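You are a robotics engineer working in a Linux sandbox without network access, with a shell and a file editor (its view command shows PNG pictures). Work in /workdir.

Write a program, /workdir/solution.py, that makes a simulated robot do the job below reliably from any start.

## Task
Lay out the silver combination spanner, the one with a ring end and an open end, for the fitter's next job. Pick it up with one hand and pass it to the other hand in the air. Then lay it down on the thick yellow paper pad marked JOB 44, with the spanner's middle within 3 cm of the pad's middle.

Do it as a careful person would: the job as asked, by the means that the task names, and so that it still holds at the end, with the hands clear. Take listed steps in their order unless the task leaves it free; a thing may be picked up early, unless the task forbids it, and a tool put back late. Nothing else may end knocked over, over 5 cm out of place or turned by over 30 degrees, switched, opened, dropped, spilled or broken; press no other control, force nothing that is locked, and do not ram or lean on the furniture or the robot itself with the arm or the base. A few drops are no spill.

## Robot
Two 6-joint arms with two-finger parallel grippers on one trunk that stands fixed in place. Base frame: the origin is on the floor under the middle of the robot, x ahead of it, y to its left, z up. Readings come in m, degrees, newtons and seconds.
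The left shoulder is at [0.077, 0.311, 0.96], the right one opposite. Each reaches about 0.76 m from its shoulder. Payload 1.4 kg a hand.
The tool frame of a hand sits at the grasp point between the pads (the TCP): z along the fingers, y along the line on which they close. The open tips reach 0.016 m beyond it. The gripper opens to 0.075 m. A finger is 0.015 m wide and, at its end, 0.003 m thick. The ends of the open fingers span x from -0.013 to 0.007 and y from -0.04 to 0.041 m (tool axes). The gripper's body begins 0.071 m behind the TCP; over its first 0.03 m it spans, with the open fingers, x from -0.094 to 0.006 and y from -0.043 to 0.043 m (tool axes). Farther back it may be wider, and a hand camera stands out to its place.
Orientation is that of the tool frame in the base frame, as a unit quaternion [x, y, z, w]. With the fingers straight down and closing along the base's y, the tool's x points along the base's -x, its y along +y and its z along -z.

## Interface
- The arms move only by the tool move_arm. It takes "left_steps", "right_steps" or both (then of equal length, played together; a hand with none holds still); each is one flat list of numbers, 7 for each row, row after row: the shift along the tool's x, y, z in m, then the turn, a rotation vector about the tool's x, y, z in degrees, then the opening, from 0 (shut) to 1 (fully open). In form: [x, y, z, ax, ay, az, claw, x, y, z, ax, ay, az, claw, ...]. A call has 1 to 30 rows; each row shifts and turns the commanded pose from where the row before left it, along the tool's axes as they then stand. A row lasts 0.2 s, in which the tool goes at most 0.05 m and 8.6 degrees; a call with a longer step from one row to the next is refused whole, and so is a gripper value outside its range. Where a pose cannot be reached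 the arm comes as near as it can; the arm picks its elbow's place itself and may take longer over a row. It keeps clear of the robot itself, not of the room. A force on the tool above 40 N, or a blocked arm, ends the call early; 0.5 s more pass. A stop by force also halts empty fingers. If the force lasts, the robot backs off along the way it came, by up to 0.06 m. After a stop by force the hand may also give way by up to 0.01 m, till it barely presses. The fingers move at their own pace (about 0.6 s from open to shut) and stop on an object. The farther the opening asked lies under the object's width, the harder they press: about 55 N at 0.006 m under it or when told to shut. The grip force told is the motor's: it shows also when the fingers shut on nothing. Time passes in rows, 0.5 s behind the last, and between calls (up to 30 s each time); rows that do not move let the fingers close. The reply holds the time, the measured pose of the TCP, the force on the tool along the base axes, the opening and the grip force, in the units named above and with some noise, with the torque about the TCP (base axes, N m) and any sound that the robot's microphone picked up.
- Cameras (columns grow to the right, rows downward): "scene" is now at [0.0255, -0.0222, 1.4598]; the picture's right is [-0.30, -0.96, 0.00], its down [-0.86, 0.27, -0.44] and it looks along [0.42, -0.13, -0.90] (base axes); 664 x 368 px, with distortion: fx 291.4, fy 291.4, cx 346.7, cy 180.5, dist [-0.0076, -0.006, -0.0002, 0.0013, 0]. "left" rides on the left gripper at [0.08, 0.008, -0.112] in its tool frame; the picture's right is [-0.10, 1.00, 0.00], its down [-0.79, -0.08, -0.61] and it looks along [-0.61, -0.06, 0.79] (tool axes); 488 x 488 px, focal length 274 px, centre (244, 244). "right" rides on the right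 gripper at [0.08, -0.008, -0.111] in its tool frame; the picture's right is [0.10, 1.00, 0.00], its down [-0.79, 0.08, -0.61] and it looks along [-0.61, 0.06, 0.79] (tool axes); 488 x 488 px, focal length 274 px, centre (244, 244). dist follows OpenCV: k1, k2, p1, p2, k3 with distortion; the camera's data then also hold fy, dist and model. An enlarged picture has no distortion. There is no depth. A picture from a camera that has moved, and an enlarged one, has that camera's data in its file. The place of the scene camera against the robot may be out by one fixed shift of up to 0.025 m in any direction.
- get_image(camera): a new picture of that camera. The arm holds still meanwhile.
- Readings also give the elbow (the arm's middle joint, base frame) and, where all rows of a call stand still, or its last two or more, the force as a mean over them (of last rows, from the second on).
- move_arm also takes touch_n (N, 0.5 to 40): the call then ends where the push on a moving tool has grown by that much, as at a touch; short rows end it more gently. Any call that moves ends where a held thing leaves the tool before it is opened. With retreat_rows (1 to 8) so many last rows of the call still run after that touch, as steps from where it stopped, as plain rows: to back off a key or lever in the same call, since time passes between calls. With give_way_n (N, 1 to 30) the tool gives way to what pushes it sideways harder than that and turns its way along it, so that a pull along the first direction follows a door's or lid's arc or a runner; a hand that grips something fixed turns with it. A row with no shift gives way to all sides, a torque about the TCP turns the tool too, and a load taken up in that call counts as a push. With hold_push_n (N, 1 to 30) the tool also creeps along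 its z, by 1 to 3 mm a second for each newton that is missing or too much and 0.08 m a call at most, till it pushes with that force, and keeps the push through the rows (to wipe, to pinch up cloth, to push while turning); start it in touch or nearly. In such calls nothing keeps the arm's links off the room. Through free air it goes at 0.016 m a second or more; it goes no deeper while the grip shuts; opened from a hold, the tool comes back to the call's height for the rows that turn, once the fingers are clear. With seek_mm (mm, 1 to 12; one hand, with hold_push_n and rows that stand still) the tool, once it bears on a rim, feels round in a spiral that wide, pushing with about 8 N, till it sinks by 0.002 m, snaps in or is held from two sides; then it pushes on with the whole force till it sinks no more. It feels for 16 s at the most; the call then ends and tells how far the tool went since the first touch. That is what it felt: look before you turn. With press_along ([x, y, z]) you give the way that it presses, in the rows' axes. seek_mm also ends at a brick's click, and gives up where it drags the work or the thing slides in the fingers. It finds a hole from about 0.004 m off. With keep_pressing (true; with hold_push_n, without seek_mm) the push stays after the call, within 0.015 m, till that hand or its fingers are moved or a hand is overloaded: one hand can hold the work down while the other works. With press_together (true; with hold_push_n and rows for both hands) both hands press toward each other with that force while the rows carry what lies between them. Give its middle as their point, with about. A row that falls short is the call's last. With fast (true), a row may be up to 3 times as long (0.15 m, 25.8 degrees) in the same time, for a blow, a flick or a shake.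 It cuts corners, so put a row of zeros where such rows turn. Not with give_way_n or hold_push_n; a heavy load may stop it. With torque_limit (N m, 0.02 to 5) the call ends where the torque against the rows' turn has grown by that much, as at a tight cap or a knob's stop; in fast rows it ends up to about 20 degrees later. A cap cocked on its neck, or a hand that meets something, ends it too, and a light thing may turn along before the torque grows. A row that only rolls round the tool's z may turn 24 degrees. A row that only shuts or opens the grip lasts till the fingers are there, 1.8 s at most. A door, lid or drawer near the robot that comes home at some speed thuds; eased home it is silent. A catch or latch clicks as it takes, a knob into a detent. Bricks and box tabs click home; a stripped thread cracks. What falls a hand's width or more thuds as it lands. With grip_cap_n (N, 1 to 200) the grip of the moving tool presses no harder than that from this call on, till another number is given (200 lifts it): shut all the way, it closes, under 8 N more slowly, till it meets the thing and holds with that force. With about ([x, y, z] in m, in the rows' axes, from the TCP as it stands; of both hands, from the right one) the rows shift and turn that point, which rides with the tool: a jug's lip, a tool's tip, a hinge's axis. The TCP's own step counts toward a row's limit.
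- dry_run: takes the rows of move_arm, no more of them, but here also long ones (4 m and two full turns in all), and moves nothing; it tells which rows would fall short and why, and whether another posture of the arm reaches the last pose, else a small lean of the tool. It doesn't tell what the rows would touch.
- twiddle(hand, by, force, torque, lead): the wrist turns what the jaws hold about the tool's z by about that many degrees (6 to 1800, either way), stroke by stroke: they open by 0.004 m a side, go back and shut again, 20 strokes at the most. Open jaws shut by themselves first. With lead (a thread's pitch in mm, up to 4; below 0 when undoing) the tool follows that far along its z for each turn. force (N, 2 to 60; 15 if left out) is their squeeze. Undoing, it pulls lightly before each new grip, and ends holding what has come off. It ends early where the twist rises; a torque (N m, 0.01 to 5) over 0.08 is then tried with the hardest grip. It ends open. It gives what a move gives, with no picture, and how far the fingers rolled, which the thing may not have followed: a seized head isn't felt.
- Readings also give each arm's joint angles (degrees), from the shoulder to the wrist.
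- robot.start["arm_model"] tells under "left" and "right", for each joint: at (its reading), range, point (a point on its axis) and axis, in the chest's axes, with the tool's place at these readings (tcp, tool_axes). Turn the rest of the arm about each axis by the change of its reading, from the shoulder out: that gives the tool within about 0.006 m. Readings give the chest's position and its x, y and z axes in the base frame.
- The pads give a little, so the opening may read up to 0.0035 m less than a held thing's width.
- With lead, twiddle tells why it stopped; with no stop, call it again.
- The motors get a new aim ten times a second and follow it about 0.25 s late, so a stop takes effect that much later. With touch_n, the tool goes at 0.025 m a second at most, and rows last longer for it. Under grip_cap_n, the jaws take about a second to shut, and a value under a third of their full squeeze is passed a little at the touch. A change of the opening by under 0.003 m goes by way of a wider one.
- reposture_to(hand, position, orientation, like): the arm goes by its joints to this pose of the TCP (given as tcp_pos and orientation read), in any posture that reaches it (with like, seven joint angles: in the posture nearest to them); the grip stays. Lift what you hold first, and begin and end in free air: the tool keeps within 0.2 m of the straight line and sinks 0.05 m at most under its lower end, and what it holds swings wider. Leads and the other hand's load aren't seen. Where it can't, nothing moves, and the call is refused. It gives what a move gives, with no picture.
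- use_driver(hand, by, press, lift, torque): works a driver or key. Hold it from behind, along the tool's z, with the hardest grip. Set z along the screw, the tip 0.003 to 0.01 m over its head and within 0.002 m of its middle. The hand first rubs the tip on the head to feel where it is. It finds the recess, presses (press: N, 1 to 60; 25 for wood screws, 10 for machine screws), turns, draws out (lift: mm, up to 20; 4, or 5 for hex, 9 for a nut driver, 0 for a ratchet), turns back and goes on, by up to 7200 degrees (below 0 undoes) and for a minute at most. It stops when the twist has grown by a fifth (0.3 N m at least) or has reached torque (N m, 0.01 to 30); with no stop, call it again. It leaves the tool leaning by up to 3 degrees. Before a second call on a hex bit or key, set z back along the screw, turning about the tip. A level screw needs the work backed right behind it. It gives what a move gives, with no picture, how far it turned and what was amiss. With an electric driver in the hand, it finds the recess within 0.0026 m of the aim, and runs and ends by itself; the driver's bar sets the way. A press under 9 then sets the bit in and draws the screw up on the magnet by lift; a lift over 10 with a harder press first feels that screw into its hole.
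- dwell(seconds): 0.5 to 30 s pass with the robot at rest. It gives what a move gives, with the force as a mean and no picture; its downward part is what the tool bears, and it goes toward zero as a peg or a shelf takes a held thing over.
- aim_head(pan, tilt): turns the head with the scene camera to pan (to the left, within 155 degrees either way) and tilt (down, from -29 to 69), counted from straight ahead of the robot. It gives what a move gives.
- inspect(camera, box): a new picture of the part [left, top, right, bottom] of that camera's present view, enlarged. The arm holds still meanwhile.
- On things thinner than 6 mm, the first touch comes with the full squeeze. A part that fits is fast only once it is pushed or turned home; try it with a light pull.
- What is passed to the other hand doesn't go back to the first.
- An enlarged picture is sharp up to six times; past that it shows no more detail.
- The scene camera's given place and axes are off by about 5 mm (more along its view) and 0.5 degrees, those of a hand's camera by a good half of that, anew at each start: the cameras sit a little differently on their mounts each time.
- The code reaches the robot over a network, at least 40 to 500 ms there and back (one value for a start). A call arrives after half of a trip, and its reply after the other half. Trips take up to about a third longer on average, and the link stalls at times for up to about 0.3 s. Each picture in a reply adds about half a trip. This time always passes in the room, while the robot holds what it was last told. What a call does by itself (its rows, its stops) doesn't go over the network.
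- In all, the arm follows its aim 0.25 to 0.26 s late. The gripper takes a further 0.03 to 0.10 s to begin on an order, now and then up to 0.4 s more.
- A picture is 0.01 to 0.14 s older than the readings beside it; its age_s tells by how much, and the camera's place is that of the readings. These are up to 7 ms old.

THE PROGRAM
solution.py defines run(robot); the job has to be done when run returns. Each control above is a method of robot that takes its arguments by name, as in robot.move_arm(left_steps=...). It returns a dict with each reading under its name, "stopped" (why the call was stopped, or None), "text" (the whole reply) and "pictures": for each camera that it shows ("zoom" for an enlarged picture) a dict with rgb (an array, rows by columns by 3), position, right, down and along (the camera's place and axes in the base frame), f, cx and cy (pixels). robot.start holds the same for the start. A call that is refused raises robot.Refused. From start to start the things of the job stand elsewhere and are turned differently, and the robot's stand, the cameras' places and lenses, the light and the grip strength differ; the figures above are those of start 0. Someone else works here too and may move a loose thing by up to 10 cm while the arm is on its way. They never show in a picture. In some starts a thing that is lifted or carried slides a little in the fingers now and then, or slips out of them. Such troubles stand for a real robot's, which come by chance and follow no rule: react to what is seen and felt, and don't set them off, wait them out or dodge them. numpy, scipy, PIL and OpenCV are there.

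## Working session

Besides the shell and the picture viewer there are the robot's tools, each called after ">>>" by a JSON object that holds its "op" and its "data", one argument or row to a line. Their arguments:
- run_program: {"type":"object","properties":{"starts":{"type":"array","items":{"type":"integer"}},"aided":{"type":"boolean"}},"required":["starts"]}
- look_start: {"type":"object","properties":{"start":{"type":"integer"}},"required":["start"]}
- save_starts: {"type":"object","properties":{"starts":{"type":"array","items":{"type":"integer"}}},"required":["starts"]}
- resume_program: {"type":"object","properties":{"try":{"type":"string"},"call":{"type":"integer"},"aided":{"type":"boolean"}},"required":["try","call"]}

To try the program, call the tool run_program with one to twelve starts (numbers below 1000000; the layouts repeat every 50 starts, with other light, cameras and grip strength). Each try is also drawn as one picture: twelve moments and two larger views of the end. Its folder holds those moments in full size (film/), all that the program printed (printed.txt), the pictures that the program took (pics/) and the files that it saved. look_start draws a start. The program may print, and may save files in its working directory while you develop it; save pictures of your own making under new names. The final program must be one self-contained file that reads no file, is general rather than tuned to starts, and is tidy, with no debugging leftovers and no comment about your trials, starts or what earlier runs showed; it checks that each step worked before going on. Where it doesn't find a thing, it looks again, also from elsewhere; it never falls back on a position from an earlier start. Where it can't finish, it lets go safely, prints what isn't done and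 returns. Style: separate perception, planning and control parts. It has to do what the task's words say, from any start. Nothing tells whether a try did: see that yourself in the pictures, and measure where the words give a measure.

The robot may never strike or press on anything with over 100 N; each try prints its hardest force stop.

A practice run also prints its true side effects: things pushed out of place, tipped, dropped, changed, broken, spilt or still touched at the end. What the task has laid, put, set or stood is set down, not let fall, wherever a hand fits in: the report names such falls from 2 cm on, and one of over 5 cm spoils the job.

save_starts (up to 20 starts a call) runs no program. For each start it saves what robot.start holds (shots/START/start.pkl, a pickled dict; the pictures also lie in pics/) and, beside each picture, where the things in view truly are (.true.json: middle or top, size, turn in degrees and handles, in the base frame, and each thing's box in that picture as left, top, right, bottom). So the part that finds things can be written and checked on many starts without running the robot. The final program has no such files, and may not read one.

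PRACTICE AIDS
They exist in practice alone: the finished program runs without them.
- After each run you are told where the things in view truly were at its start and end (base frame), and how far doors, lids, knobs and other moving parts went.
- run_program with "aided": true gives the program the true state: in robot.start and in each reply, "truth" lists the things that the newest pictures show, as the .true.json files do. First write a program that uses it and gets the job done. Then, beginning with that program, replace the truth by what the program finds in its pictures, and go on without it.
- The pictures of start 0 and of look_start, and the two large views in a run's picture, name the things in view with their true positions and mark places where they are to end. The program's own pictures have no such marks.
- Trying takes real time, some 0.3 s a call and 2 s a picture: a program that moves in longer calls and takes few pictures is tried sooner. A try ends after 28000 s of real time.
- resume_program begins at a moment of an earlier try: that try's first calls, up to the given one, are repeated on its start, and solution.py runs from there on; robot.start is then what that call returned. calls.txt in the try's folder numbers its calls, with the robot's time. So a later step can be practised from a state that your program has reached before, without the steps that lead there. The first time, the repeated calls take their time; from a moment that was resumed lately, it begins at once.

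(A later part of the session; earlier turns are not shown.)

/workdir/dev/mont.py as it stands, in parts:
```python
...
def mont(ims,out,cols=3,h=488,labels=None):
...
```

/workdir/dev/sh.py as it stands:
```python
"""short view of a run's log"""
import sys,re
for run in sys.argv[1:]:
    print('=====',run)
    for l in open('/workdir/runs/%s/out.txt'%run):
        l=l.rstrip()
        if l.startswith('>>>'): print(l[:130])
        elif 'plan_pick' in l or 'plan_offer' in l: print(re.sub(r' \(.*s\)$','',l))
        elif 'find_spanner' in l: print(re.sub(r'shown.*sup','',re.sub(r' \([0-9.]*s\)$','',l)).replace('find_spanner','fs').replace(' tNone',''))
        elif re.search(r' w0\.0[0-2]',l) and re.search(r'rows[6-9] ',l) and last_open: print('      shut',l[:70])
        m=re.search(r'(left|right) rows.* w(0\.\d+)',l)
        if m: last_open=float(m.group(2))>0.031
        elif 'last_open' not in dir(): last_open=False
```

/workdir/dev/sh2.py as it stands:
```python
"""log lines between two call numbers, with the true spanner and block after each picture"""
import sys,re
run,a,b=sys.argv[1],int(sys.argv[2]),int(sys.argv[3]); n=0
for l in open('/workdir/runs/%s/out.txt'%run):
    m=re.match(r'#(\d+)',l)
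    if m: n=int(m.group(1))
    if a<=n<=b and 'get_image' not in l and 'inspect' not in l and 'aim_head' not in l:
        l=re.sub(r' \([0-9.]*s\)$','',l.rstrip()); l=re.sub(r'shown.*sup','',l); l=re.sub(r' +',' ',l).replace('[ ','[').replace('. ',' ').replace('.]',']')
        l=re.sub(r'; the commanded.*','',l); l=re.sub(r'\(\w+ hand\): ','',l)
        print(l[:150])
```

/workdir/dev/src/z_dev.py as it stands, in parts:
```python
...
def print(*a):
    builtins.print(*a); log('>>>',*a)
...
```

```bash
cd /workdir; python3 dev/sh.py 018_start4 018_start1 018_start18 018_start19 018_start28| cut -c1-170
```

```text
===== 018_start4
>>> scenario {'l': '', 'r': '0.8'}
    fs [0.578 0.089 0.798] y-89.4 t-1.0 up1.00 whole1  h0.78 r0.94 s0.76 | true [0.58  0.1   0.792] y-90 t2
    plan_pick place -0.077 f1 p26 r0.0 sk0 rest0
    fs [0.578 0.095 0.795] y-89.9 t0.2 up1.00 whole1  h0.88 r0.85 s1.00 | true [0.58  0.1   0.792] y-90 t2
    plan_pick place -0.077 f1 p26 r0.0 sk0 rest0
      shut #13 t34.2 left rows7 [0.577 0.179 0.795] w0.0180 F [ 1. -0.  0.] [ 1. 
    plan_offer [ 0.508 -0.06   0.84 ] y-90.0 t0.0 up1.00
    fs [ 0.509 -0.048  0.833] y-93.8 t-8.3 up0.99 whole1  h0.70 r0.84 s0.98 | true [ 0.505 -0.051  0.822] y-89 t2
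      shut #25 t59.4 right rows8 [ 0.509 -0.051  0.838] w0.0126 F [ 1. -1.  1.] [
>>> Setback: rehearsed drop.
    fs [ 0.616 -0.044  0.775] y-85.7 t-4.4 up-1.00 whole1  h0.65 r0.62 s0.87 | true [ 0.62  -0.034  0.764] y-90 t1
    plan_pick place 0.000 f-1 p26 r7.5 sk-8 rest1
    fs [ 0.622 -0.031  0.775] y-93.3 t-8.6 up0.99 whole1  h0.81 r0.85 s1.00 | true [ 0.62  -0.034  0.764] y-90 t1
    plan_pick place 0.020 f-1 p14 r10.0 sk0 rest1
      shut #44 t111.4 right rows7 [ 0.629 -0.051  0.791] w0.0000 F [-1. -0.  4.] 
>>> Setback: the right fingers did not shut on the spanner.
    fs [ 0.63  -0.041  0.78 ] y-82.9 t-5.0 up1.00 whole1  h0.76 r0.78 s0.74 | true [ 0.641 -0.031  0.764] y-86 t1
    plan_pick place 0.040 f-1 p26 r7.5 sk-16 rest1
    fs [ 0.643 -0.028  0.775] y-89.9 t-7.9 up0.99 whole1  h0.84 r0.85 s1.00 | true [ 0.641 -0.031  0.764] y-86 t1
    plan_pick place 0.040 f-1 p20 r10.0 sk-8 rest1
===== 018_start1
>>> scenario {'l': '', 'r': '0.05'}
    fs [0.585 0.098 0.809] y-89.2 t-2.8 up1.00 whole1  h0.81 r0.95 s0.79 | true [0.58  0.1   0.792] y-90 t2
    plan_pick place -0.077 f1 p26 r2.5 sk0 rest0
    fs [0.577 0.095 0.791] y-91.6 t-1.2 up1.00 whole1  h0.89 r0.92 s1.00 | true [0.58  0.1   0.792] y-90 t2
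    plan_pick place -0.077 f1 p26 r2.5 sk0 rest0
      shut #16 t32.3 left rows7 [0.579 0.176 0.792] w0.0179 F [-1. -0. -0.] [ 1. 
>>> Setback: the left arm's move ended early: stopped in row 3 (left hand): the held thing left the tool; the commanded pose is no
    fs [0.584 0.1   0.809] y-91.2 t-2.2 up1.00 whole1  h0.80 r0.95 s0.80 | true [0.579 0.102 0.792] y-92 t1
    plan_pick place -0.077 f1 p26 r2.5 sk0 rest0
    fs [0.576 0.097 0.792] y-93.2 t-1.4 up1.00 whole1  h0.88 r0.82 s1.00 | true [0.579 0.102 0.792] y-92 t1
    plan_pick place -0.077 f1 p26 r2.5 sk0 rest0
      shut #30 t66.0 left rows7 [0.579 0.177 0.791] w0.0179 F [-3. -0.  2.] [ 1. 
    plan_offer [ 0.515 -0.06   0.84 ] y-90.0 t0.0 up1.00
    fs [ 0.518 -0.045  0.838] y-90.9 t-5.4 up1.00 whole1  h0.65 r0.75 s1.00 | true [ 0.515 -0.053  0.828] y-89 t3
      shut #42 t88.3 right rows8 [ 0.515 -0.06   0.838] w0.0136 F [-1. -1. -0.] [
>>> Setback: rehearsed drop.
    fs [ 0.52  -0.057  0.789] y-84.8 t-5.5 up1.00 whole1  h0.76 r0.87 s0.73 | true [ 0.523 -0.056  0.764] y-86 t1
    plan_pick place 0.000 f-1 p26 r0.0 sk0 rest1
    fs [ 0.529 -0.048  0.776] y-88.3 t-5.5 up1.00 whole1  h0.83 r0.95 s1.00 | true [ 0.523 -0.056  0.764] y-86 t1
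    plan_pick place 0.000 f-1 p26 r0.0 sk0 rest1
      shut #63 t135.0 right rows7 [ 0.533 -0.046  0.784] w0.0125 F [-4. -2.  5.] 
>>> Setback: the right arm's move ended early: stopped in row 9 (right hand): the held thing left the tool; the commanded pose is 
    fs [ 0.52  -0.061  0.788] y-87.4 t-5.5 up1.00 whole1  h0.74 r0.89 s0.74 | true [ 0.523 -0.06   0.764] y-89 t1
    plan_pick place -0.020 f-1 p26 r0.0 sk0 rest1
    fs [ 0.528 -0.052  0.776] y-90.9 t-5.0 up1.00 whole1  h0.86 r0.92 s1.00 | true [ 0.523 -0.06   0.764] y-89 t1
    plan_pick place 0.020 f-1 p26 r0.0 sk0 rest1
      shut #81 t172.6 right rows7 [ 0.532 -0.072  0.783] w0.0132 F [-4. -2.  6.] 
    fs [ 0.64  -0.228  0.793] y-106.4 t-3.7 up1.00 whole1  h0.72 r0.81 s0.82 | true [ 0.643 -0.227  0.77 ] y-109 t0
>>> The spanner's middle lies 0.5 cm from the pad's.
>>> Done: the spanner was passed from the left hand to the right and lies on the pad.
===== 018_start18
>>> scenario {'l': '', 'r': '1'}
    fs [0.585 0.055 0.801] y-87.9 t-2.2 up-1.00 whole1  h0.70 r0.91 s0.82 | true [0.58  0.05  0.792] y-90 t2
    plan_pick place -0.077 f1 p26 r5.0 sk0 rest0
    fs [0.587 0.039 0.806] y-92.5 t2.4 up1.00 whole1  h0.88 r0.76 s1.00 | true [0.58  0.05  0.792] y-90 t2
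    plan_pick place -0.077 f1 p26 r5.0 sk0 rest0
      shut #14 t35.9 left rows7 [0.59  0.122 0.808] w0.0182 F [ 8. -0.  1.] [ 7. 
    plan_offer [ 0.515 -0.04   0.84 ] y-90.0 t-0.0 up1.00
    fs [ 0.516 -0.027  0.809] y-89.0 t-2.9 up1.00 whole1  h0.75 r0.68 s1.00 | true [ 0.518 -0.026  0.811] y-89 t6
      shut #23 t55.8 right rows8 [ 0.517 -0.051  0.813] w0.0165 F [-4. -2.  1.] [
>>> Setback: rehearsed drop.
    fs [ 0.66  -0.089  0.784] y-95.9 t-2.9 up1.00 whole1  h0.70 r0.77 s0.85 | true [ 0.66  -0.095  0.77 ] y-98 t2
    plan_pick place 0.030 f-1 p26 r10.0 sk-8 rest1
    fs [ 0.659 -0.097  0.769] y-97.1 t-3.5 up1.00 whole1  h0.87 r0.83 s1.00 | true [ 0.66  -0.095  0.77 ] y-98 t2
    plan_pick place 0.040 f-1 p26 r7.5 sk-8 rest1
      shut #44 t109.2 right rows7 [ 0.66  -0.139  0.779] w0.0165 F [-1.  0.  4.] 
>>> Setback: the right arm's move ended early: stopped in row 6 (right hand): the held thing left the tool; the commanded pose is 
    fs [ 0.663 -0.096  0.781] y-101.1 t-2.9 up1.00 whole1  h0.72 r0.71 s0.86 | true [ 0.662 -0.102  0.77 ] y-103 t2
    plan_pick place 0.010 f-1 p26 r12.5 sk0 rest1
    fs [ 0.661 -0.103  0.769] y-102.6 t-2.6 up1.00 whole1  h0.90 r0.83 s1.00 | true [ 0.662 -0.102  0.77 ] y-103 t2
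    plan_pick place 0.020 f-1 p26 r10.0 sk0 rest1
      shut #59 t147.9 right rows7 [ 0.66  -0.126  0.783] w0.0134 F [-7. -1.  3.] 
    fs [ 0.674 -0.069  0.783] y-95.5 t-3.4 up1.00 whole1  h0.73 r0.74 s0.84 | true [ 0.674 -0.074  0.77 ] y-98 t2
>>> The spanner's middle lies 0.2 cm from the pad's.
>>> Done: the spanner was passed from the left hand to the right and lies on the pad.
===== 018_start19
>>> scenario {'l': '', 'r': '0.6'}
    fs [0.64  0.111 0.814] y-88.8 t-2.2 up1.00 whole1  h0.81 r0.94 s0.79 | true [0.63  0.1   0.792] y-90 t2
    plan_pick place -0.077 f1 p26 r15.0 sk0 rest0
    fs [0.627 0.093 0.795] y-91.1 t-1.8 up1.00 whole1  h0.71 r0.87 s1.00 | true [0.63  0.1   0.792] y-90 t2
    plan_pick place -0.077 f1 p20 r12.5 sk0 rest0
      shut #13 t30.3 left rows7 [0.63  0.175 0.795] w0.0180 F [-7. -0.  1.] [ 3. 
    plan_offer [ 0.54 -0.04  0.84] y-90.0 t-0.0 up1.00
    fs [ 0.533 -0.031  0.821] y-88.9 t-0.6 up1.00 whole0  h0.64 r0.29 s1.00 | true [ 0.537 -0.032  0.825] y-90 t1
    fs [ 0.534 -0.037  0.795] y-89.7 t22.7 up0.92 whole0  h0.69 r0.13 s0.98 | true [ 0.537 -0.032  0.825] y-90 t1
>>> Setback: the left hand leaves no room for the right.
    plan_offer None
>>> Setback: no place to pass the spanner.
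    fs [0.627 0.104 0.817] y-82.7 t-3.2 up1.00 whole1  h0.80 r0.93 s0.86 | true [0.619 0.093 0.793] y-84 t1
    plan_pick place -0.077 f1 p26 r5.0 sk0 rest1
    fs [0.617 0.086 0.796] y-85.2 t-2.2 up1.00 whole1  h0.90 r0.92 s1.00 | true [0.619 0.093 0.793] y-84 t1
    plan_pick place -0.077 f1 p26 r5.0 sk0 rest1
      shut #43 t97.4 left rows7 [0.616 0.165 0.808] w0.0181 F [6. 0. 3.] [ 2. 72.
>>> Setback: the left arm's move ended early: stopped in row 7 (left hand): the held thing left the tool; the commanded pose is no
    fs [0.616 0.106 0.815] y-84.0 t-2.1 up1.00 whole1  h0.79 r0.94 s0.87 | true [0.607 0.095 0.792] y-85 t2
    plan_pick place -0.077 f1 p26 r-2.5 sk8 rest0
    fs [0.605 0.088 0.795] y-86.7 t-0.1 up1.00 whole1  h0.89 r0.82 s1.00 | true [0.607 0.095 0.792] y-85 t2
    plan_pick place -0.077 f1 p26 r2.5 sk0 rest0
      shut #59 t133.1 left rows7 [0.6   0.171 0.797] w0.0179 F [1. 0. 0.] [ 2. 74
    plan_offer [ 0.55 -0.06  0.84] y-90.0 t0.0 up1.00
    fs [ 0.543 -0.053  0.823] y-88.0 t-2.5 up1.00 whole1  h0.68 r0.69 s1.00 | true [ 0.547 -0.054  0.826] y-89 t1
      shut #69 t152.5 right rows8 [ 0.543 -0.073  0.826] w0.0155 F [0. 0. 0.] [ 1
>>> Setback: rehearsed drop.
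    fs [ 0.625 -0.127  0.788] y-95.3 t-4.8 up-1.00 whole1  h0.63 r0.87 s0.83 | true [ 0.617 -0.139  0.764] y-99 t1
    plan_pick place 0.000 f-1 p26 r7.5 sk0 rest1
    fs [ 0.613 -0.139  0.762] y-97.8 t-4.7 up1.00 whole1  h0.84 r0.94 s0.99 | true [ 0.617 -0.139  0.764] y-99 t1
    plan_pick place 0.000 f-1 p20 r2.5 sk0 rest1
      shut #89 t197.9 right rows7 [ 0.614 -0.138  0.776] w0.0126 F [-5. -1.  4.] 
>>> Setback: the right arm's move ended early: stopped in row 10 (right hand): the held thing left the tool; the commanded pose is
    fs [ 0.613 -0.131  0.787] y-98.7 t-4.2 up-1.00 whole1  h0.65 r0.88 s0.81 | true [ 0.603 -0.143  0.764] y-102 t1
    plan_pick place 0.020 f-1 p26 r2.5 sk0 rest1
    fs [ 0.599 -0.143  0.762] y-100.6 t-5.2 up1.00 whole1  h0.86 r0.96 s0.99 | true [ 0.603 -0.143  0.764] y-102 t1
    plan_pick place -0.020 f-1 p20 r0.0 sk0 rest1
      shut #105 t234.6 right rows7 [ 0.608 -0.122  0.776] w0.0125 F [ 3. -1.  6.]
    fs [ 0.711 -0.183  0.794] y-107.0 t-2.7 up1.00 whole1  h0.71 r0.85 s0.93 | true [ 0.702 -0.196  0.772] y-108 t1
>>> The spanner's middle lies 1.5 cm from the pad's.
>>> Done: the spanner was passed from the left hand to the right and lies on the pad.
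===== 018_start28
>>> scenario {'l': '', 'r': '1'}
    fs [0.636 0.138 0.796] y-89.3 t-1.5 up1.00 whole1  h0.78 r0.93 s0.77 | true [0.63  0.15  0.792] y-90 t2
    plan_pick place -0.077 f1 p26 r15.0 sk0 rest0
    fs [0.628 0.148 0.783] y-90.0 t-7.4 up0.99 whole1  h0.85 r0.95 s1.00 | true [0.63  0.15  0.792] y-90 t2
    plan_pick place -0.077 f1 p26 r12.5 sk0 rest0
      shut #15 t34.6 left rows7 [0.626 0.225 0.797] w0.0178 F [6. 0. 0.] [-2. 73.
    plan_offer [ 0.53 -0.06  0.84] y-90.0 t-0.0 up1.00
    fs [ 0.526 -0.056  0.847] y-91.7 t2.8 up1.00 whole1  h0.67 r0.70 s1.00 | true [ 0.527 -0.053  0.836] y-90 t7
      shut #25 t56.6 right rows8 [ 0.526 -0.07   0.848] w0.0137 F [-6. -1.  0.] [
      shut #29 t67.9 right rows9 [ 0.635 -0.07   0.833] w0.0137 F [-6. -1. -1.] [
>>> Setback: rehearsed drop.
    fs [ 0.639 -0.066  0.777] y-96.4 t-3.1 up1.00 whole1  h0.73 r0.84 s0.75 | true [ 0.635 -0.054  0.77 ] y-98 t2
    plan_pick place 0.020 f-1 p26 r10.0 sk0 rest1
    fs [ 0.632 -0.056  0.778] y-99.1 t-5.1 up1.00 whole1  h0.85 r0.87 s1.00 | true [ 0.635 -0.054  0.77 ] y-98 t2
    plan_pick place 0.040 f-1 p26 r5.0 sk0 rest1
      shut #45 t108.3 right rows7 [ 0.632 -0.099  0.78 ] w0.0175 F [ 0. -2.  4.] 
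>>> Setback: the right fingers did not shut on the spanner.
    fs [ 0.638 -0.066  0.778] y-94.9 t-3.2 up1.00 whole1  h0.73 r0.85 s0.75 | true [ 0.635 -0.054  0.77 ] y-97 t2
    plan_pick place 0.020 f-1 p26 r10.0 sk0 rest1
    fs [ 0.631 -0.056  0.778] y-97.4 t-5.4 up1.00 whole1  h0.84 r0.86 s1.00 | true [ 0.635 -0.054  0.77 ] y-97 t2
    plan_pick place 0.020 f-1 p26 r7.5 sk0 rest1
      shut #59 t146.5 right rows7 [ 0.638 -0.071  0.789] w0.0002 F [-3. -1.  3.] 
>>> Setback: the right fingers did not shut on the spanner.
    fs [ 0.653 -0.061  0.781] y-90.7 t-3.4 up1.00 whole1  h0.74 r0.87 s0.79 | true [ 0.652 -0.049  0.77 ] y-93 t2
    plan_pick place 0.000 f-1 p26 r12.5 sk-8 rest1
    fs [ 0.648 -0.05   0.778] y-93.7 t-4.9 up1.00 whole1  h0.84 r0.86 s1.00 | true [ 0.652 -0.049  0.77 ] y-93 t2
    plan_pick place 0.040 f-1 p26 r7.5 sk-8 rest1
      shut #75 t183.4 right rows7 [ 0.659 -0.095  0.788] w0.0041 F [-12.  -1.   6
>>> Setback: the right fingers did not shut on the spanner.
    fs [ 0.656 -0.064  0.776] y-100.3 t-1.7 up1.00 whole1  h0.74 r0.80 s0.78 | true [ 0.652 -0.051  0.77 ] y-101 t2
    plan_pick place 0.040 f-1 p26 r10.0 sk0 rest1
    fs [ 0.648 -0.053  0.777] y-101.5 t-5.2 up1.00 whole1  h0.84 r0.86 s1.00 | true [ 0.652 -0.051  0.77 ] y-101 t2
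    plan_pick place 0.072 f-1 p26 r5.0 sk0 rest1
      shut #91 t220.6 right rows7 [ 0.639 -0.127  0.78 ] w0.0288 F [ 1. -1.  4.] 
    fs [ 0.669 -0.054  0.777] y-97.4 t-1.9 up1.00 whole1  h0.75 r0.82 s0.78 | true [ 0.665 -0.041  0.77 ] y-98 t2
>>> The spanner's middle lies 0.5 cm from the pad's.
>>> Done: the spanner was passed from the left hand to the right and lies on the pad.
```

View /workdir/runs/018_start4/film.png

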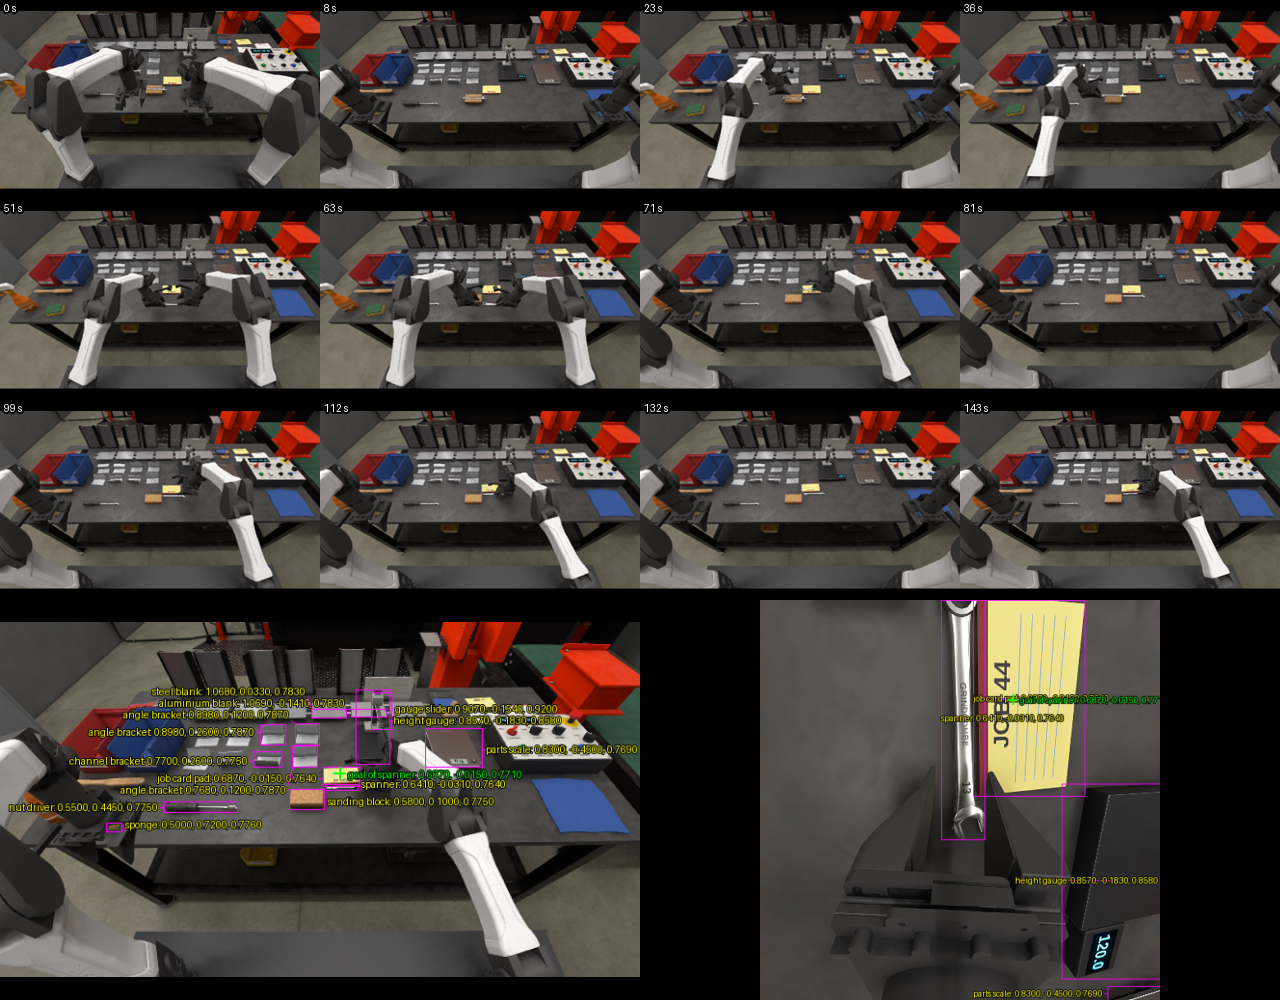

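```bash
cd /workdir; python3 dev/sh2.py 018_start28 34 92 | grep -v -E 'find_pad|find_cork'; python3 dev/sh2.py 018_start4 34 60 | grep -v -E 'find_pad|find_cork'
```

```text
 find_spanner [0.639 -0.066 0.777] y-96.4 t-3.1 up1.00 whole1 h0.73 r0.84 s0.75 | true [0.635 -0.054 0.77 ] y-98 t2
 plan_pick place 0.020 f-1 p26 r10.0 sk0 rest1
#36 t94.7 right rows19 [0.619 -0.089 0.881] w0.0750 F [4 1 1] [11 65 0 37 60 69 108]
 find_spanner [0.632 -0.056 0.778] y-99.1 t-5.1 up1.00 whole1 h0.85 r0.87 s1.00 | true [0.635 -0.054 0.77 ] y-98 t2
 plan_pick place 0.040 f-1 p26 r5.0 sk0 rest1
#38 t99.1 right rows6 [0.623 -0.099 0.819] w0.0351 F [-5 -0 0] [10 72 0 36 58 67 110]
 track_spanner [0.635 -0.057 0.778] y-100.4 t-0.1 up1.00 | true [0.635 -0.054 0.77 ] y-98 t2
#40 t100.9 right rows2 [0.627 -0.102 0.819] w0.0351 F [-6 -1 1] [10 73 0 35 58 67 111]
#41 t102.2 right rows3 [0.629 -0.1 0.808] w0.0351 F [-0 1 1] [10 76 0 32 58 67 112]
#42 t103.8 right rows5 [0.629 -0.1 0.781] w0.0351 F [-6 -1 2] [10 78 0 33 55 67 112]
#43 t104.9 right rows2 [0.631 -0.1 0.781] w0.0351 F [-2 -1 2] [10 78 0 34 54 67 112]
#44 t106.0 right rows2 [0.631 -0.1 0.781] w0.0351 F [-3 -2 4] [10 78 0 34 54 67 112]
#45 t108.3 right rows7 [0.632 -0.099 0.78 ] w0.0175 F [0 -2 4] [9 78 0 35 52 66 112]
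>>> Setback: the right fingers did not shut on the spanner.
#46 t109.6 right rows2 [0.636 -0.099 0.781] w0.0324 F [-4 -2 3] [9 78 0 33 52 66 112]
#47 t112.2 right rows10 [0.611 -0.105 0.853] w0.0324 F [0 0 -2] [9 67 0 39 62 67 112]
#48 t116.7 right rows19 [0.274 -0.45 0.978] w0.0747 F [3 -2 2] [-30 6 0 99 75 90 -30]
 find_spanner [0.638 -0.066 0.778] y-94.9 t-3.2 up1.00 whole1 h0.73 r0.85 s0.75 | true [0.635 -0.054 0.77 ] y-97 t2
 plan_pick place 0.020 f-1 p26 r10.0 sk0 rest1
#51 t134.2 right rows19 [0.613 -0.088 0.879] w0.0747 F [-2 0 0] [11 60 0 48 53 69 107]
 find_spanner [0.631 -0.056 0.778] y-97.4 t-5.4 up1.00 whole1 h0.84 r0.86 s1.00 | true [0.635 -0.054 0.77 ] y-97 t2
 plan_pick place 0.020 f-1 p26 r7.5 sk0 rest1
#53 t138.4 right rows6 [0.624 -0.082 0.82 ] w0.0348 F [-4 -1 2] [12 72 0 36 56 69 110]
 track_spanner [0.633 -0.054 0.778] y-98.5 t-0.1 up1.00 | true [0.635 -0.054 0.77 ] y-97 t2
#55 t140.1 right rows2 [0.63 -0.079 0.82 ] w0.0348 F [-3 -1 0] [12 74 0 32 57 69 112]
#56 t141.3 right rows3 [0.631 -0.077 0.805] w0.0348 F [-2 -0 1] [12 75 0 34 54 68 112]
#57 t142.8 right rows4 [0.633 -0.076 0.79 ] w0.0348 F [-5 -0 2] [12 76 0 35 51 68 112]
#58 t143.9 right rows2 [0.634 -0.075 0.789] w0.0348 F [-6 -2 4] [12 77 0 35 50 68 112]
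#59 t146.5 right rows7 [0.638 -0.071 0.789] w0.0002 F [-3 -1 3] [12 78 0 34 49 66 112]
>>> Setback: the right fingers did not shut on the spanner.
#60 t147.8 right rows2 [0.637 -0.071 0.788] w0.0151 F [3 1 2] [12 77 0 35 48 66 112]
#61 t150.5 right rows10 [0.613 -0.081 0.858] w0.0150 F [6 1 -0] [12 66 0 40 58 67 112]
#62 t155.2 right rows20 [0.274 -0.451 0.978] w0.0749 F [-0 2 -0] [-30 6 0 99 75 90 -30]
 find_spanner [0.653 -0.061 0.781] y-90.7 t-3.4 up1.00 whole1 h0.74 r0.87 s0.79 | true [0.652 -0.049 0.77 ] y-93 t2
 plan_pick place 0.000 f-1 p26 r12.5 sk-8 rest1
#65 t169.3 right rows20 [0.627 -0.082 0.883] w0.0749 F [-6 -1 -0] [12 63 0 41 55 71 112]
 find_spanner [0.648 -0.05 0.778] y-93.7 t-4.9 up1.00 whole1 h0.84 r0.86 s1.00 | true [0.652 -0.049 0.77 ] y-93 t2
 plan_pick place 0.040 f-1 p26 r7.5 sk-8 rest1
#67 t173.3 right rows6 [0.641 -0.092 0.822] w0.0350 F [-2 -1 2] [11 74 0 31 56 69 113]
 track_spanner [0.652 -0.052 0.778] y-94.9 t-0.1 up1.00 | true [0.652 -0.049 0.77 ] y-93 t2
#69 t174.9 right rows2 [0.648 -0.094 0.816] w0.0350 F [7 1 -1] [10 79 0 23 60 69 114]
#70 t176.2 right rows3 [0.647 -0.097 0.803] w0.0350 F [-5 1 1] [10 81 0 22 60 69 115]
#71 t177.7 right rows4 [0.648 -0.097 0.787] w0.0350 F [-4 -1 1] [10 80 0 27 55 69 115]
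#72 t178.7 right rows2 [0.648 -0.097 0.782] w0.0350 F [-0 0 2] [10 81 0 27 54 69 115]
#73 t179.8 right rows2 [0.649 -0.097 0.781] w0.0350 F [-5 -1 4] [10 81 0 27 54 69 115]
#74 t180.9 right rows2 [0.648 -0.096 0.781] w0.0351 F [-6 -1 4] [10 81 0 28 54 68 115]
#75 t183.4 right rows7 [0.659 -0.095 0.788] w0.0041 F [-12 -1 6] [10 81 0 27 51 67 115]
>>> Setback: the right fingers did not shut on the spanner.
#76 t184.7 right rows2 [0.656 -0.095 0.782] w0.0190 F [-4 -0 4] [10 82 0 27 51 68 115]
#77 t187.4 right rows10 [0.627 -0.104 0.855] w0.0191 F [3 0 -2] [10 67 0 38 59 68 115]
#78 t192.1 right rows20 [0.273 -0.452 0.983] w0.0745 F [3 -1 1] [-31 5 0 98 76 90 -31]
 find_spanner [0.656 -0.064 0.776] y-100.3 t-1.7 up1.00 whole1 h0.74 r0.80 s0.78 | true [0.652 -0.051 0.77 ] y-101 t2
 plan_pick place 0.040 f-1 p26 r10.0 sk0 rest1
#81 t206.4 right rows20 [0.631 -0.084 0.877] w0.0745 F [-1 0 1] [12 62 0 44 52 71 113]
 find_spanner [0.648 -0.053 0.777] y-101.5 t-5.2 up1.00 whole1 h0.84 r0.86 s1.00 | true [0.652 -0.051 0.77 ] y-101 t2
 plan_pick place 0.072 f-1 p26 r5.0 sk0 rest1
#83 t210.2 right rows6 [0.632 -0.12 0.817] w0.0505 F [-1 1 1] [8 73 0 34 58 68 111]
 track_spanner [0.652 -0.056 0.777] y-102.8 t-0.0 up1.00 | true [0.652 -0.051 0.77 ] y-101 t2
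#85 t212.0 right rows2 [0.637 -0.123 0.816] w0.0505 F [-5 -1 0] [7 75 0 31 60 68 112]
#86 t213.3 right rows3 [0.636 -0.127 0.805] w0.0505 F [-1 0 1] [7 74 0 35 56 67 112]
#87 t215.0 right rows5 [0.636 -0.127 0.783] w0.0505 F [0 -0 2] [7 76 0 38 52 67 112]
#88 t216.1 right rows2 [0.636 -0.128 0.782] w0.0505 F [-4 1 2] [7 76 0 38 52 67 112]
#89 t217.1 right rows2 [0.636 -0.127 0.782] w0.0506 F [-6 -0 4] [7 76 0 38 52 66 112]
#90 t218.2 right rows2 [0.636 -0.126 0.781] w0.0506 F [-7 -1 6] [7 77 0 37 52 65 112]
#91 t220.6 right rows7 [0.639 -0.127 0.78 ] w0.0288 F [1 -1 4] [7 77 0 37 51 66 112]
#92 t223.1 right rows9 [0.62 -0.133 0.827] w0.0288 F [2 -0 -3] [6 69 0 40 59 67 112]
#34 t81.0 right rows21 [0.273 -0.45 0.979] w0.0746 F [4 -0 1] [-30 6 0 99 75 90 -30]
 find_spanner [0.616 -0.044 0.775] y-85.7 t-4.4 up-1.00 whole1 h0.65 r0.62 s0.87 | true [0.62 -0.034 0.764] y-90 t1
 plan_pick place 0.000 f-1 p26 r7.5 sk-8 rest1
#37 t98.5 right rows20 [0.603 -0.069 0.871] w0.0746 F [8 2 1] [13 61 0 47 54 68 108]
 find_spanner [0.622 -0.031 0.775] y-93.3 t-8.6 up0.99 whole1 h0.81 r0.85 s1.00 | true [0.62 -0.034 0.764] y-90 t1
 plan_pick place 0.020 f-1 p14 r10.0 sk0 rest1
#39 t103.7 right rows6 [0.614 -0.057 0.813] w0.0345 F [-7 -2 1] [15 70 0 41 51 71 110]
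 track_spanner [0.623 -0.034 0.775] y-93.3 t-8.6 up0.99 | true [0.62 -0.034 0.764] y-90 t1
#41 t105.6 right rows2 [0.622 -0.054 0.812] w0.0345 F [-4 -2 1] [15 74 0 34 54 71 110]
#42 t107.0 right rows3 [0.62 -0.057 0.801] w0.0345 F [-0 0 2] [15 74 0 35 53 72 110]
#43 t108.7 right rows5 [0.623 -0.055 0.79 ] w0.0346 F [4 -0 6] [15 75 0 36 50 72 111]
#44 t111.4 right rows7 [0.629 -0.051 0.791] w0.0000 F [-1 -0 4] [15 75 0 37 48 71 111]
>>> Setback: the right fingers did not shut on the spanner.
#45 t112.8 right rows2 [0.628 -0.051 0.789] w0.0150 F [1 0 3] [15 75 0 37 48 71 111]
#46 t115.6 right rows10 [0.603 -0.062 0.852] w0.0149 F [4 1 -1] [15 66 0 39 60 72 111]
#47 t117.1 right rows3 [0.607 -0.061 0.876] w0.0149 F [10 3 0] [15 66 0 34 63 72 111]
#48 t121.8 right rows20 [0.272 -0.449 0.979] w0.0746 F [6 -2 3] [-30 5 0 99 76 90 -31]
 find_spanner [0.63 -0.041 0.78 ] y-82.9 t-5.0 up1.00 whole1 h0.76 r0.78 s0.74 | true [0.641 -0.031 0.764] y-86 t1
 plan_pick place 0.040 f-1 p26 r7.5 sk-16 rest1
#51 t138.3 right rows20 [0.614 -0.064 0.879] w0.0746 F [7 2 1] [14 61 0 45 54 70 114]
 find_spanner [0.643 -0.028 0.775] y-89.9 t-7.9 up0.99 whole1 h0.84 r0.85 s1.00 | true [0.641 -0.031 0.764] y-86 t1
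 plan_pick place 0.040 f-1 p20 r10.0 sk-8 rest1
#53 t142.9 right rows6 [0.635 -0.075 0.806] w0.0349 F [-9 -1 1] [12 74 0 36 51 68 113]
 track_spanner [0.647 -0.036 0.774] y-90.1 t-7.9 up0.99 | true [0.641 -0.031 0.764] y-86 t1
Traceback (most recent call last):
 File "solution.py", line 1261, in run
 try: _run(rec)
 ~~~~^^^^^
 File "solution.py", line 1210, in run
 if job.work():
 ~~~~~~~~^^
 File "solution.py", line 984, in work
 elif self.check_or_pick():
 ~~~~~~~~~~~~~~~~~~^^
 File "solution.py", line 1009, in check_or_pick
 self.pick(arm, steadied(Pose([*spanner.p[:2], self.height_of(spanner)], spanner.R), 90))
 ~~~~~~~~~^^^^^^^^^^^^^^^^^^^^^^^^^^^^^^^^^^^^^^^^^^^^^^^^^^^^^^^^^^^^^^^^^^^^^^^^^^^^^^^
 File "solution.py", line 1045, in pick
 (arm.touch_down if grasp.resting else arm.settle_at)(aim)
 ~~~~~~~~~~~~~~~~~~~~~~~~~~~~~~~~~~~~~~~~~~~~~~~~~~~~^^^^^
 File "solution.py", line 873, in touch_down
 self.swing_to(pose.shifted((TOUCH_FROM + 0.008) * UP), 0.012)
 ~~~~~~~~~~~~~^^^^^^^^^^^^^^^^^^^^^^^^^^^^^^^^^^^^^^^^^^^^^^^^
 File "solution.py", line 851, in swing_to
 self.follow(joint_path(self.model, self.command, self.angles if angles is None else angles, pose, stride),
 ~~~~~~~~~~^^^^^^^^^^^^^^^^^^^^^^^^^^^^^^^^^^^^^^^^^^^^^^^^^^^^^^^^^^^^^^^^^^^^^^^^^^^^^^^^^^^
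 File "solution.py", line 741, in joint_path
 pose = model.forward(first + (last - first) * share)
 ~~~~~^~~~~~~
TypeError: unsupported operand type(s) for -: 'NoneType' and 'float'
```

```bash
cd /workdir; python3 dev/sh2.py 018_start19 13 46 | grep -v -E 'find_pad|find_cork'; ls runs/018_start19/pics | head -30; cat dev/mont.py
```

```text
#13 t30.3 left rows7 [0.63 0.175 0.795] w0.0180 F [-7 -0 1] [3 75 0 35 58 71 92]
#14 t32.1 left rows6 [0.618 0.176 0.829] w0.0180 F [7 -0 -2] [3 69 0 37 62 71 92]
#15 t33.1 left rows2 [0.614 0.177 0.836] w0.0180 F [1 -1 -3] [3 70 0 35 65 71 92]
 plan_take place 0.020 f-1 p26 r0.0 sk0 rest0
 plan_offer [0.54 -0.04 0.84] y-90.0 t-0.0 up1.00
#16 t36.1 left rows12 [0.537 0.04 0.829] w0.0180 F [8 -2 -3] [19 61 0 51 62 72 110]
 plan_take place 0.020 f-1 p26 r0.0 sk0 rest0
#17 t40.4 right rows18 [0.473 -0.094 0.914] w0.0749 F [-3 -1 0] [13 35 0 82 57 64 104]
#18 t42.1 right rows6 [0.539 -0.064 0.9 ] w0.0749 F [-7 -1 -1] [14 54 0 53 66 64 106]
 find_spanner [0.533 -0.031 0.821] y-88.9 t-0.6 up1.00 whole0 h0.64 r0.29 s1.00 | true [0.537 -0.032 0.825] y-90 t1
 plan_take place 0.020 f-1 p26 r0.0 sk0 rest0
#20 t44.6 right rows2 [0.535 -0.054 0.894] w0.0749 F [-7 -1 -0] [16 54 0 54 65 65 106]
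 find_spanner [0.534 -0.037 0.795] y-89.7 t22.7 up0.92 whole0 h0.69 r0.13 s0.98 | true [0.537 -0.032 0.825] y-90 t1
 plan_take None
>>> Setback: the left hand leaves no room for the right.
#22 t50.5 right rows18 [0.274 -0.45 0.983] w0.0749 F [3 -2 0] [-30 6 0 98 76 90 -30]
 plan_take None
 plan_offer None
>>> Setback: no place to pass the spanner.
 track_spanner None | true [0.537 -0.032 0.825] y-90 t1
 plan_lay [0.622 0.105 0.743] y-90.0 t-0.0 up0.98 tcp [0.613 0.162 0.803]
#24 t54.1 left rows11 [0.6 0.159 0.85 ] w0.0180 F [-9 2 -2] [12 64 0 37 70 95 101]
#25 t55.4 left rows3 [0.611 0.156 0.844] w0.0180 F [-4 -0 2] [12 67 0 32 70 95 101]
#26 t56.8 left rows4 [0.616 0.162 0.828] w0.0180 F [-1 -1 2] [11 70 0 31 69 96 101]
#27 t58.4 left rows5 [0.619 0.163 0.807] w0.0180 F [1 -1 3] [11 70 0 36 63 96 101]
#28 t59.3 left rows2 [0.619 0.163 0.806] w0.0180 F [7 -3 6] [11 70 0 36 63 96 101]
#29 t61.0 left rows2 [0.624 0.163 0.808] w0.0300 F [2 -2 4] [11 70 0 36 62 96 101]
#30 t63.2 left rows8 [0.591 0.172 0.852] w0.0300 F [2 0 -2] [11 62 0 40 70 96 101]
#31 t64.4 left rows3 [0.588 0.172 0.866] w0.0300 F [-0 -1 -2] [11 60 0 40 72 96 101]
#32 t68.4 left rows17 [0.275 0.471 0.979] w0.0749 F [5 2 2] [-33 8 0 96 76 90 -33]
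 find_spanner [0.627 0.104 0.817] y-82.7 t-3.2 up1.00 whole1 h0.80 r0.93 s0.86 | true [0.619 0.093 0.793] y-84 t1
 plan_pick place -0.077 f1 p26 r5.0 sk0 rest1
#35 t84.2 left rows19 [0.611 0.127 0.892] w0.0749 F [-8 1 -0] [7 62 0 39 65 67 105]
 find_spanner [0.617 0.086 0.796] y-85.2 t-2.2 up1.00 whole1 h0.90 r0.92 s1.00 | true [0.619 0.093 0.793] y-84 t1
 plan_pick place -0.077 f1 p26 r5.0 sk0 rest1
#37 t89.0 left rows6 [0.61 0.161 0.836] w0.0422 F [-4 -1 0] [3 68 0 41 62 65 99]
 track_spanner [0.618 0.091 0.796] y-85.1 t-0.0 up1.00 | true [0.619 0.093 0.793] y-84 t1
#39 t90.5 left rows2 [0.613 0.168 0.832] w0.0422 F [-15 -1 1] [2 70 0 37 64 65 98]
#40 t91.7 left rows3 [0.613 0.168 0.828] w0.0422 F [-0 -0 2] [2 71 0 36 64 65 98]
#41 t93.3 left rows5 [0.614 0.167 0.81 ] w0.0422 F [2 1 3] [2 72 0 39 61 64 98]
#42 t94.3 left rows2 [0.614 0.167 0.81 ] w0.0422 F [-2 0 5] [2 72 0 39 60 64 98]
#43 t97.4 left rows7 [0.616 0.165 0.808] w0.0181 F [6 0 3] [2 72 0 39 59 62 98]
#44 t100.0 left rows7 [0.603 0.17 0.841] w0.0000 F [-1 0 -0] [2 68 0 38 67 64 98] stopped in row 7 the held thing left the tool
>>> Setback: the left arm's move ended early: stopped in row 7 the held thing left the tool
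#45 t101.2 left rows2 [0.603 0.17 0.841] w0.0153 F [-0 -1 0] [2 68 0 38 67 64 97]
#46 t102.6 left rows4 [0.598 0.171 0.859] w0.0153 F [7 -0 -1] [2 66 0 39 69 64 97]
000_left.json
000_left.png
000_right.json
000_right.png
000_scene.json
000_scene.png
003_scene.json
003_scene.png
004_zoom.json
004_zoom.png
005_zoom.json
005_zoom.png
009_left.json
009_left.png
011_left.json
011_left.png
024_right.json
024_right.png
026_right.json
026_right.png
029_left.json
029_left.png
042_zoom.json
042_zoom.png
043_zoom.json
043_zoom.png
047_left.json
047_left.png
049_left.json
049_left.png
import sys,pickle,numpy as np,cv2
from PIL import Image
def mont(ims,out,cols=3,h=488,labels=None):
    o=[]
    for i,im in enumerate(ims):
        s=min(h/im.shape[0],h/im.shape[1]); im=cv2.resize(im,None,fx=s,fy=s,interpolation=cv2.INTER_AREA if s<1 else cv2.INTER_CUBIC)
        c=np.zeros((h,h,3),np.uint8); c[:im.shape[0],:im.shape[1]]=im[:h,:h]
        if labels: cv2.putText(c,str(labels[i]),(4,h-8),0,0.55,(255,255,0),1,cv2.LINE_AA)
        o.append(c)
    while len(o)%cols: o.append(np.zeros_like(o[0]))
    Image.fromarray(np.vstack([np.hstack(o[i:i+cols]) for i in range(0,len(o),cols)])).save(out)
if __name__=='__main__':
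    P=pickle.load(open(sys.argv[1]+'/pics.pkl','rb')); ix=[int(a) for a in sys.argv[2:]]
    mont([P[i]['pic']['rgb'] for i in ix],'/workdir/dev/v.png',labels=['%d %s'%(i,P[i]['tag']) for i in ix],cols=3 if len(ix)!=4 else 2)
```

```bash
cd /workdir; python3 - <<'E'
import sys; sys.path.insert(0,'dev')
from mont import mont
import numpy as np, pickle
from PIL import Image
ims=[np.array(Image.open(p).convert('RGB')) for p in ('runs/018_start19/pics/024_right.png','runs/018_start19/pics/026_right.png')]
c=pickle.load(open('runs/018_start1/calls.pkl','rb'))
ims.append([r['pictures']['right']['rgb'] for n,k,r in c if n=='get_image' and k['camera']=='right'][0])
mont(ims,'dev/v.png')
E
```

```text
(no output)
```

View /workdir/dev/v.png

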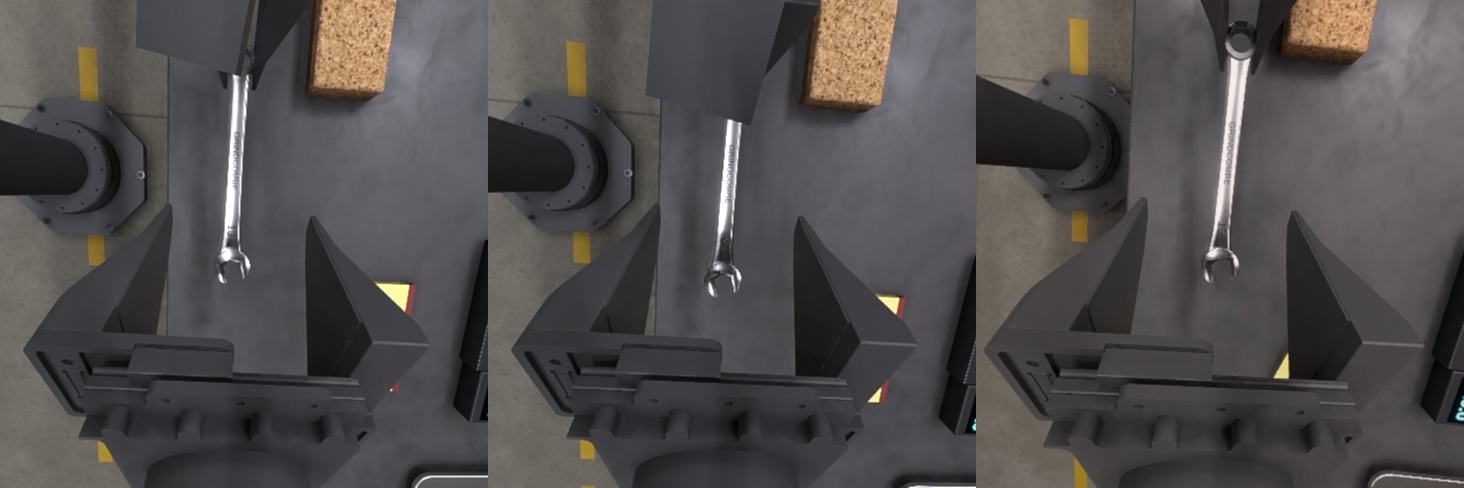

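```bash
cd /workdir; python3 - <<'E'
import pickle,glob,os,numpy as np
for r in sorted(glob.glob('runs/01[2-8]_*')):
    if not os.path.exists(r+'/calls.pkl'): continue
    c=pickle.load(open(r+'/calls.pkl','rb'))
    g={s:[x[s+'_grip_force'] for n,k,x in c if s+'_grip_force' in x and 0.005<x[s+'_grip_width']<0.03 and x[s+'_grip_force']>10] for s in ('left','right')}
    loss=[(i,('L' if 'left_steps' in k else 'R')) for i,(n,k,x) in enumerate(c) if x.get('stopped') and 'left the tool' in x['stopped']]
    print(os.path.basename(r),{s:round(float(np.median(v))) if v else None for s,v in g.items()},loss)
E
```

```text
012_start10 {'left': 57, 'right': 57} []
012_start11 {'left': 49, 'right': 50} []
012_start12 {'left': 55, 'right': 57} []
012_start13 {'left': 54, 'right': 53} []
012_start4 {'left': 57, 'right': 58} []
012_start7 {'left': 51, 'right': 54} []
012_start8 {'left': 53, 'right': 54} []
012_start9 {'left': 53, 'right': 50} []
013_start14 {'left': 49, 'right': 45} []
013_start15 {'left': 51, 'right': 48} []
013_start16 {'left': 57, 'right': 54} []
013_start17 {'left': 56, 'right': 57} []
013_start18 {'left': 58, 'right': 58} []
013_start19 {'left': 57, 'right': 56} []
013_start20 {'left': 50, 'right': 53} []
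013_start21 {'left': 53, 'right': 56} []
014_start22 {'left': 54, 'right': 56} []
014_start23 {'left': 54, 'right': 54} []
014_start24 {'left': 56, 'right': 56} []
014_start25 {'left': 55, 'right': 58} []
014_start26 {'left': 57, 'right': None} [(14, 'L'), (28, 'L')]
014_start27 {'left': 54, 'right': 49} []
014_start28 {'left': 52, 'right': 54} []
014_start29 {'left': 55, 'right': None} [(15, 'L')]
015_start26 {'left': 56, 'right': 53} []
015_start29 {'left': 54, 'right': 59} []
016_start1 {'left': 50, 'right': 53} [(88, 'R'), (183, 'R')]
016_start2 {'left': 48, 'right': 46} []
016_start3 {'left': 51, 'right': 51} []
016_start4 {'left': 56, 'right': 58} []
016_start5 {'left': 49, 'right': 50} []
016_start7 {'left': 51, 'right': 52} []
017_start1 {'left': 52, 'right': 54} []
017_start10 {'left': 51, 'right': 57} []
017_start18 {'left': 48, 'right': 58} [(48, 'L'), (66, 'L')]
017_start19 {'left': 55, 'right': 57} [(44, 'L')]
017_start28 {'left': 52, 'right': 54} []
017_start4 {'left': 56, 'right': 58} []
018_start1 {'left': 51, 'right': 54} [(18, 'L'), (64, 'R')]
018_start10 {'left': 57, 'right': 56} []
018_start18 {'left': 55, 'right': 56} [(45, 'R')]
018_start19 {'left': 54, 'right': 54} [(44, 'L'), (90, 'R')]
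018_start28 {'left': 51, 'right': 54} []
018_start4 {'left': 56, 'right': 58} []
```

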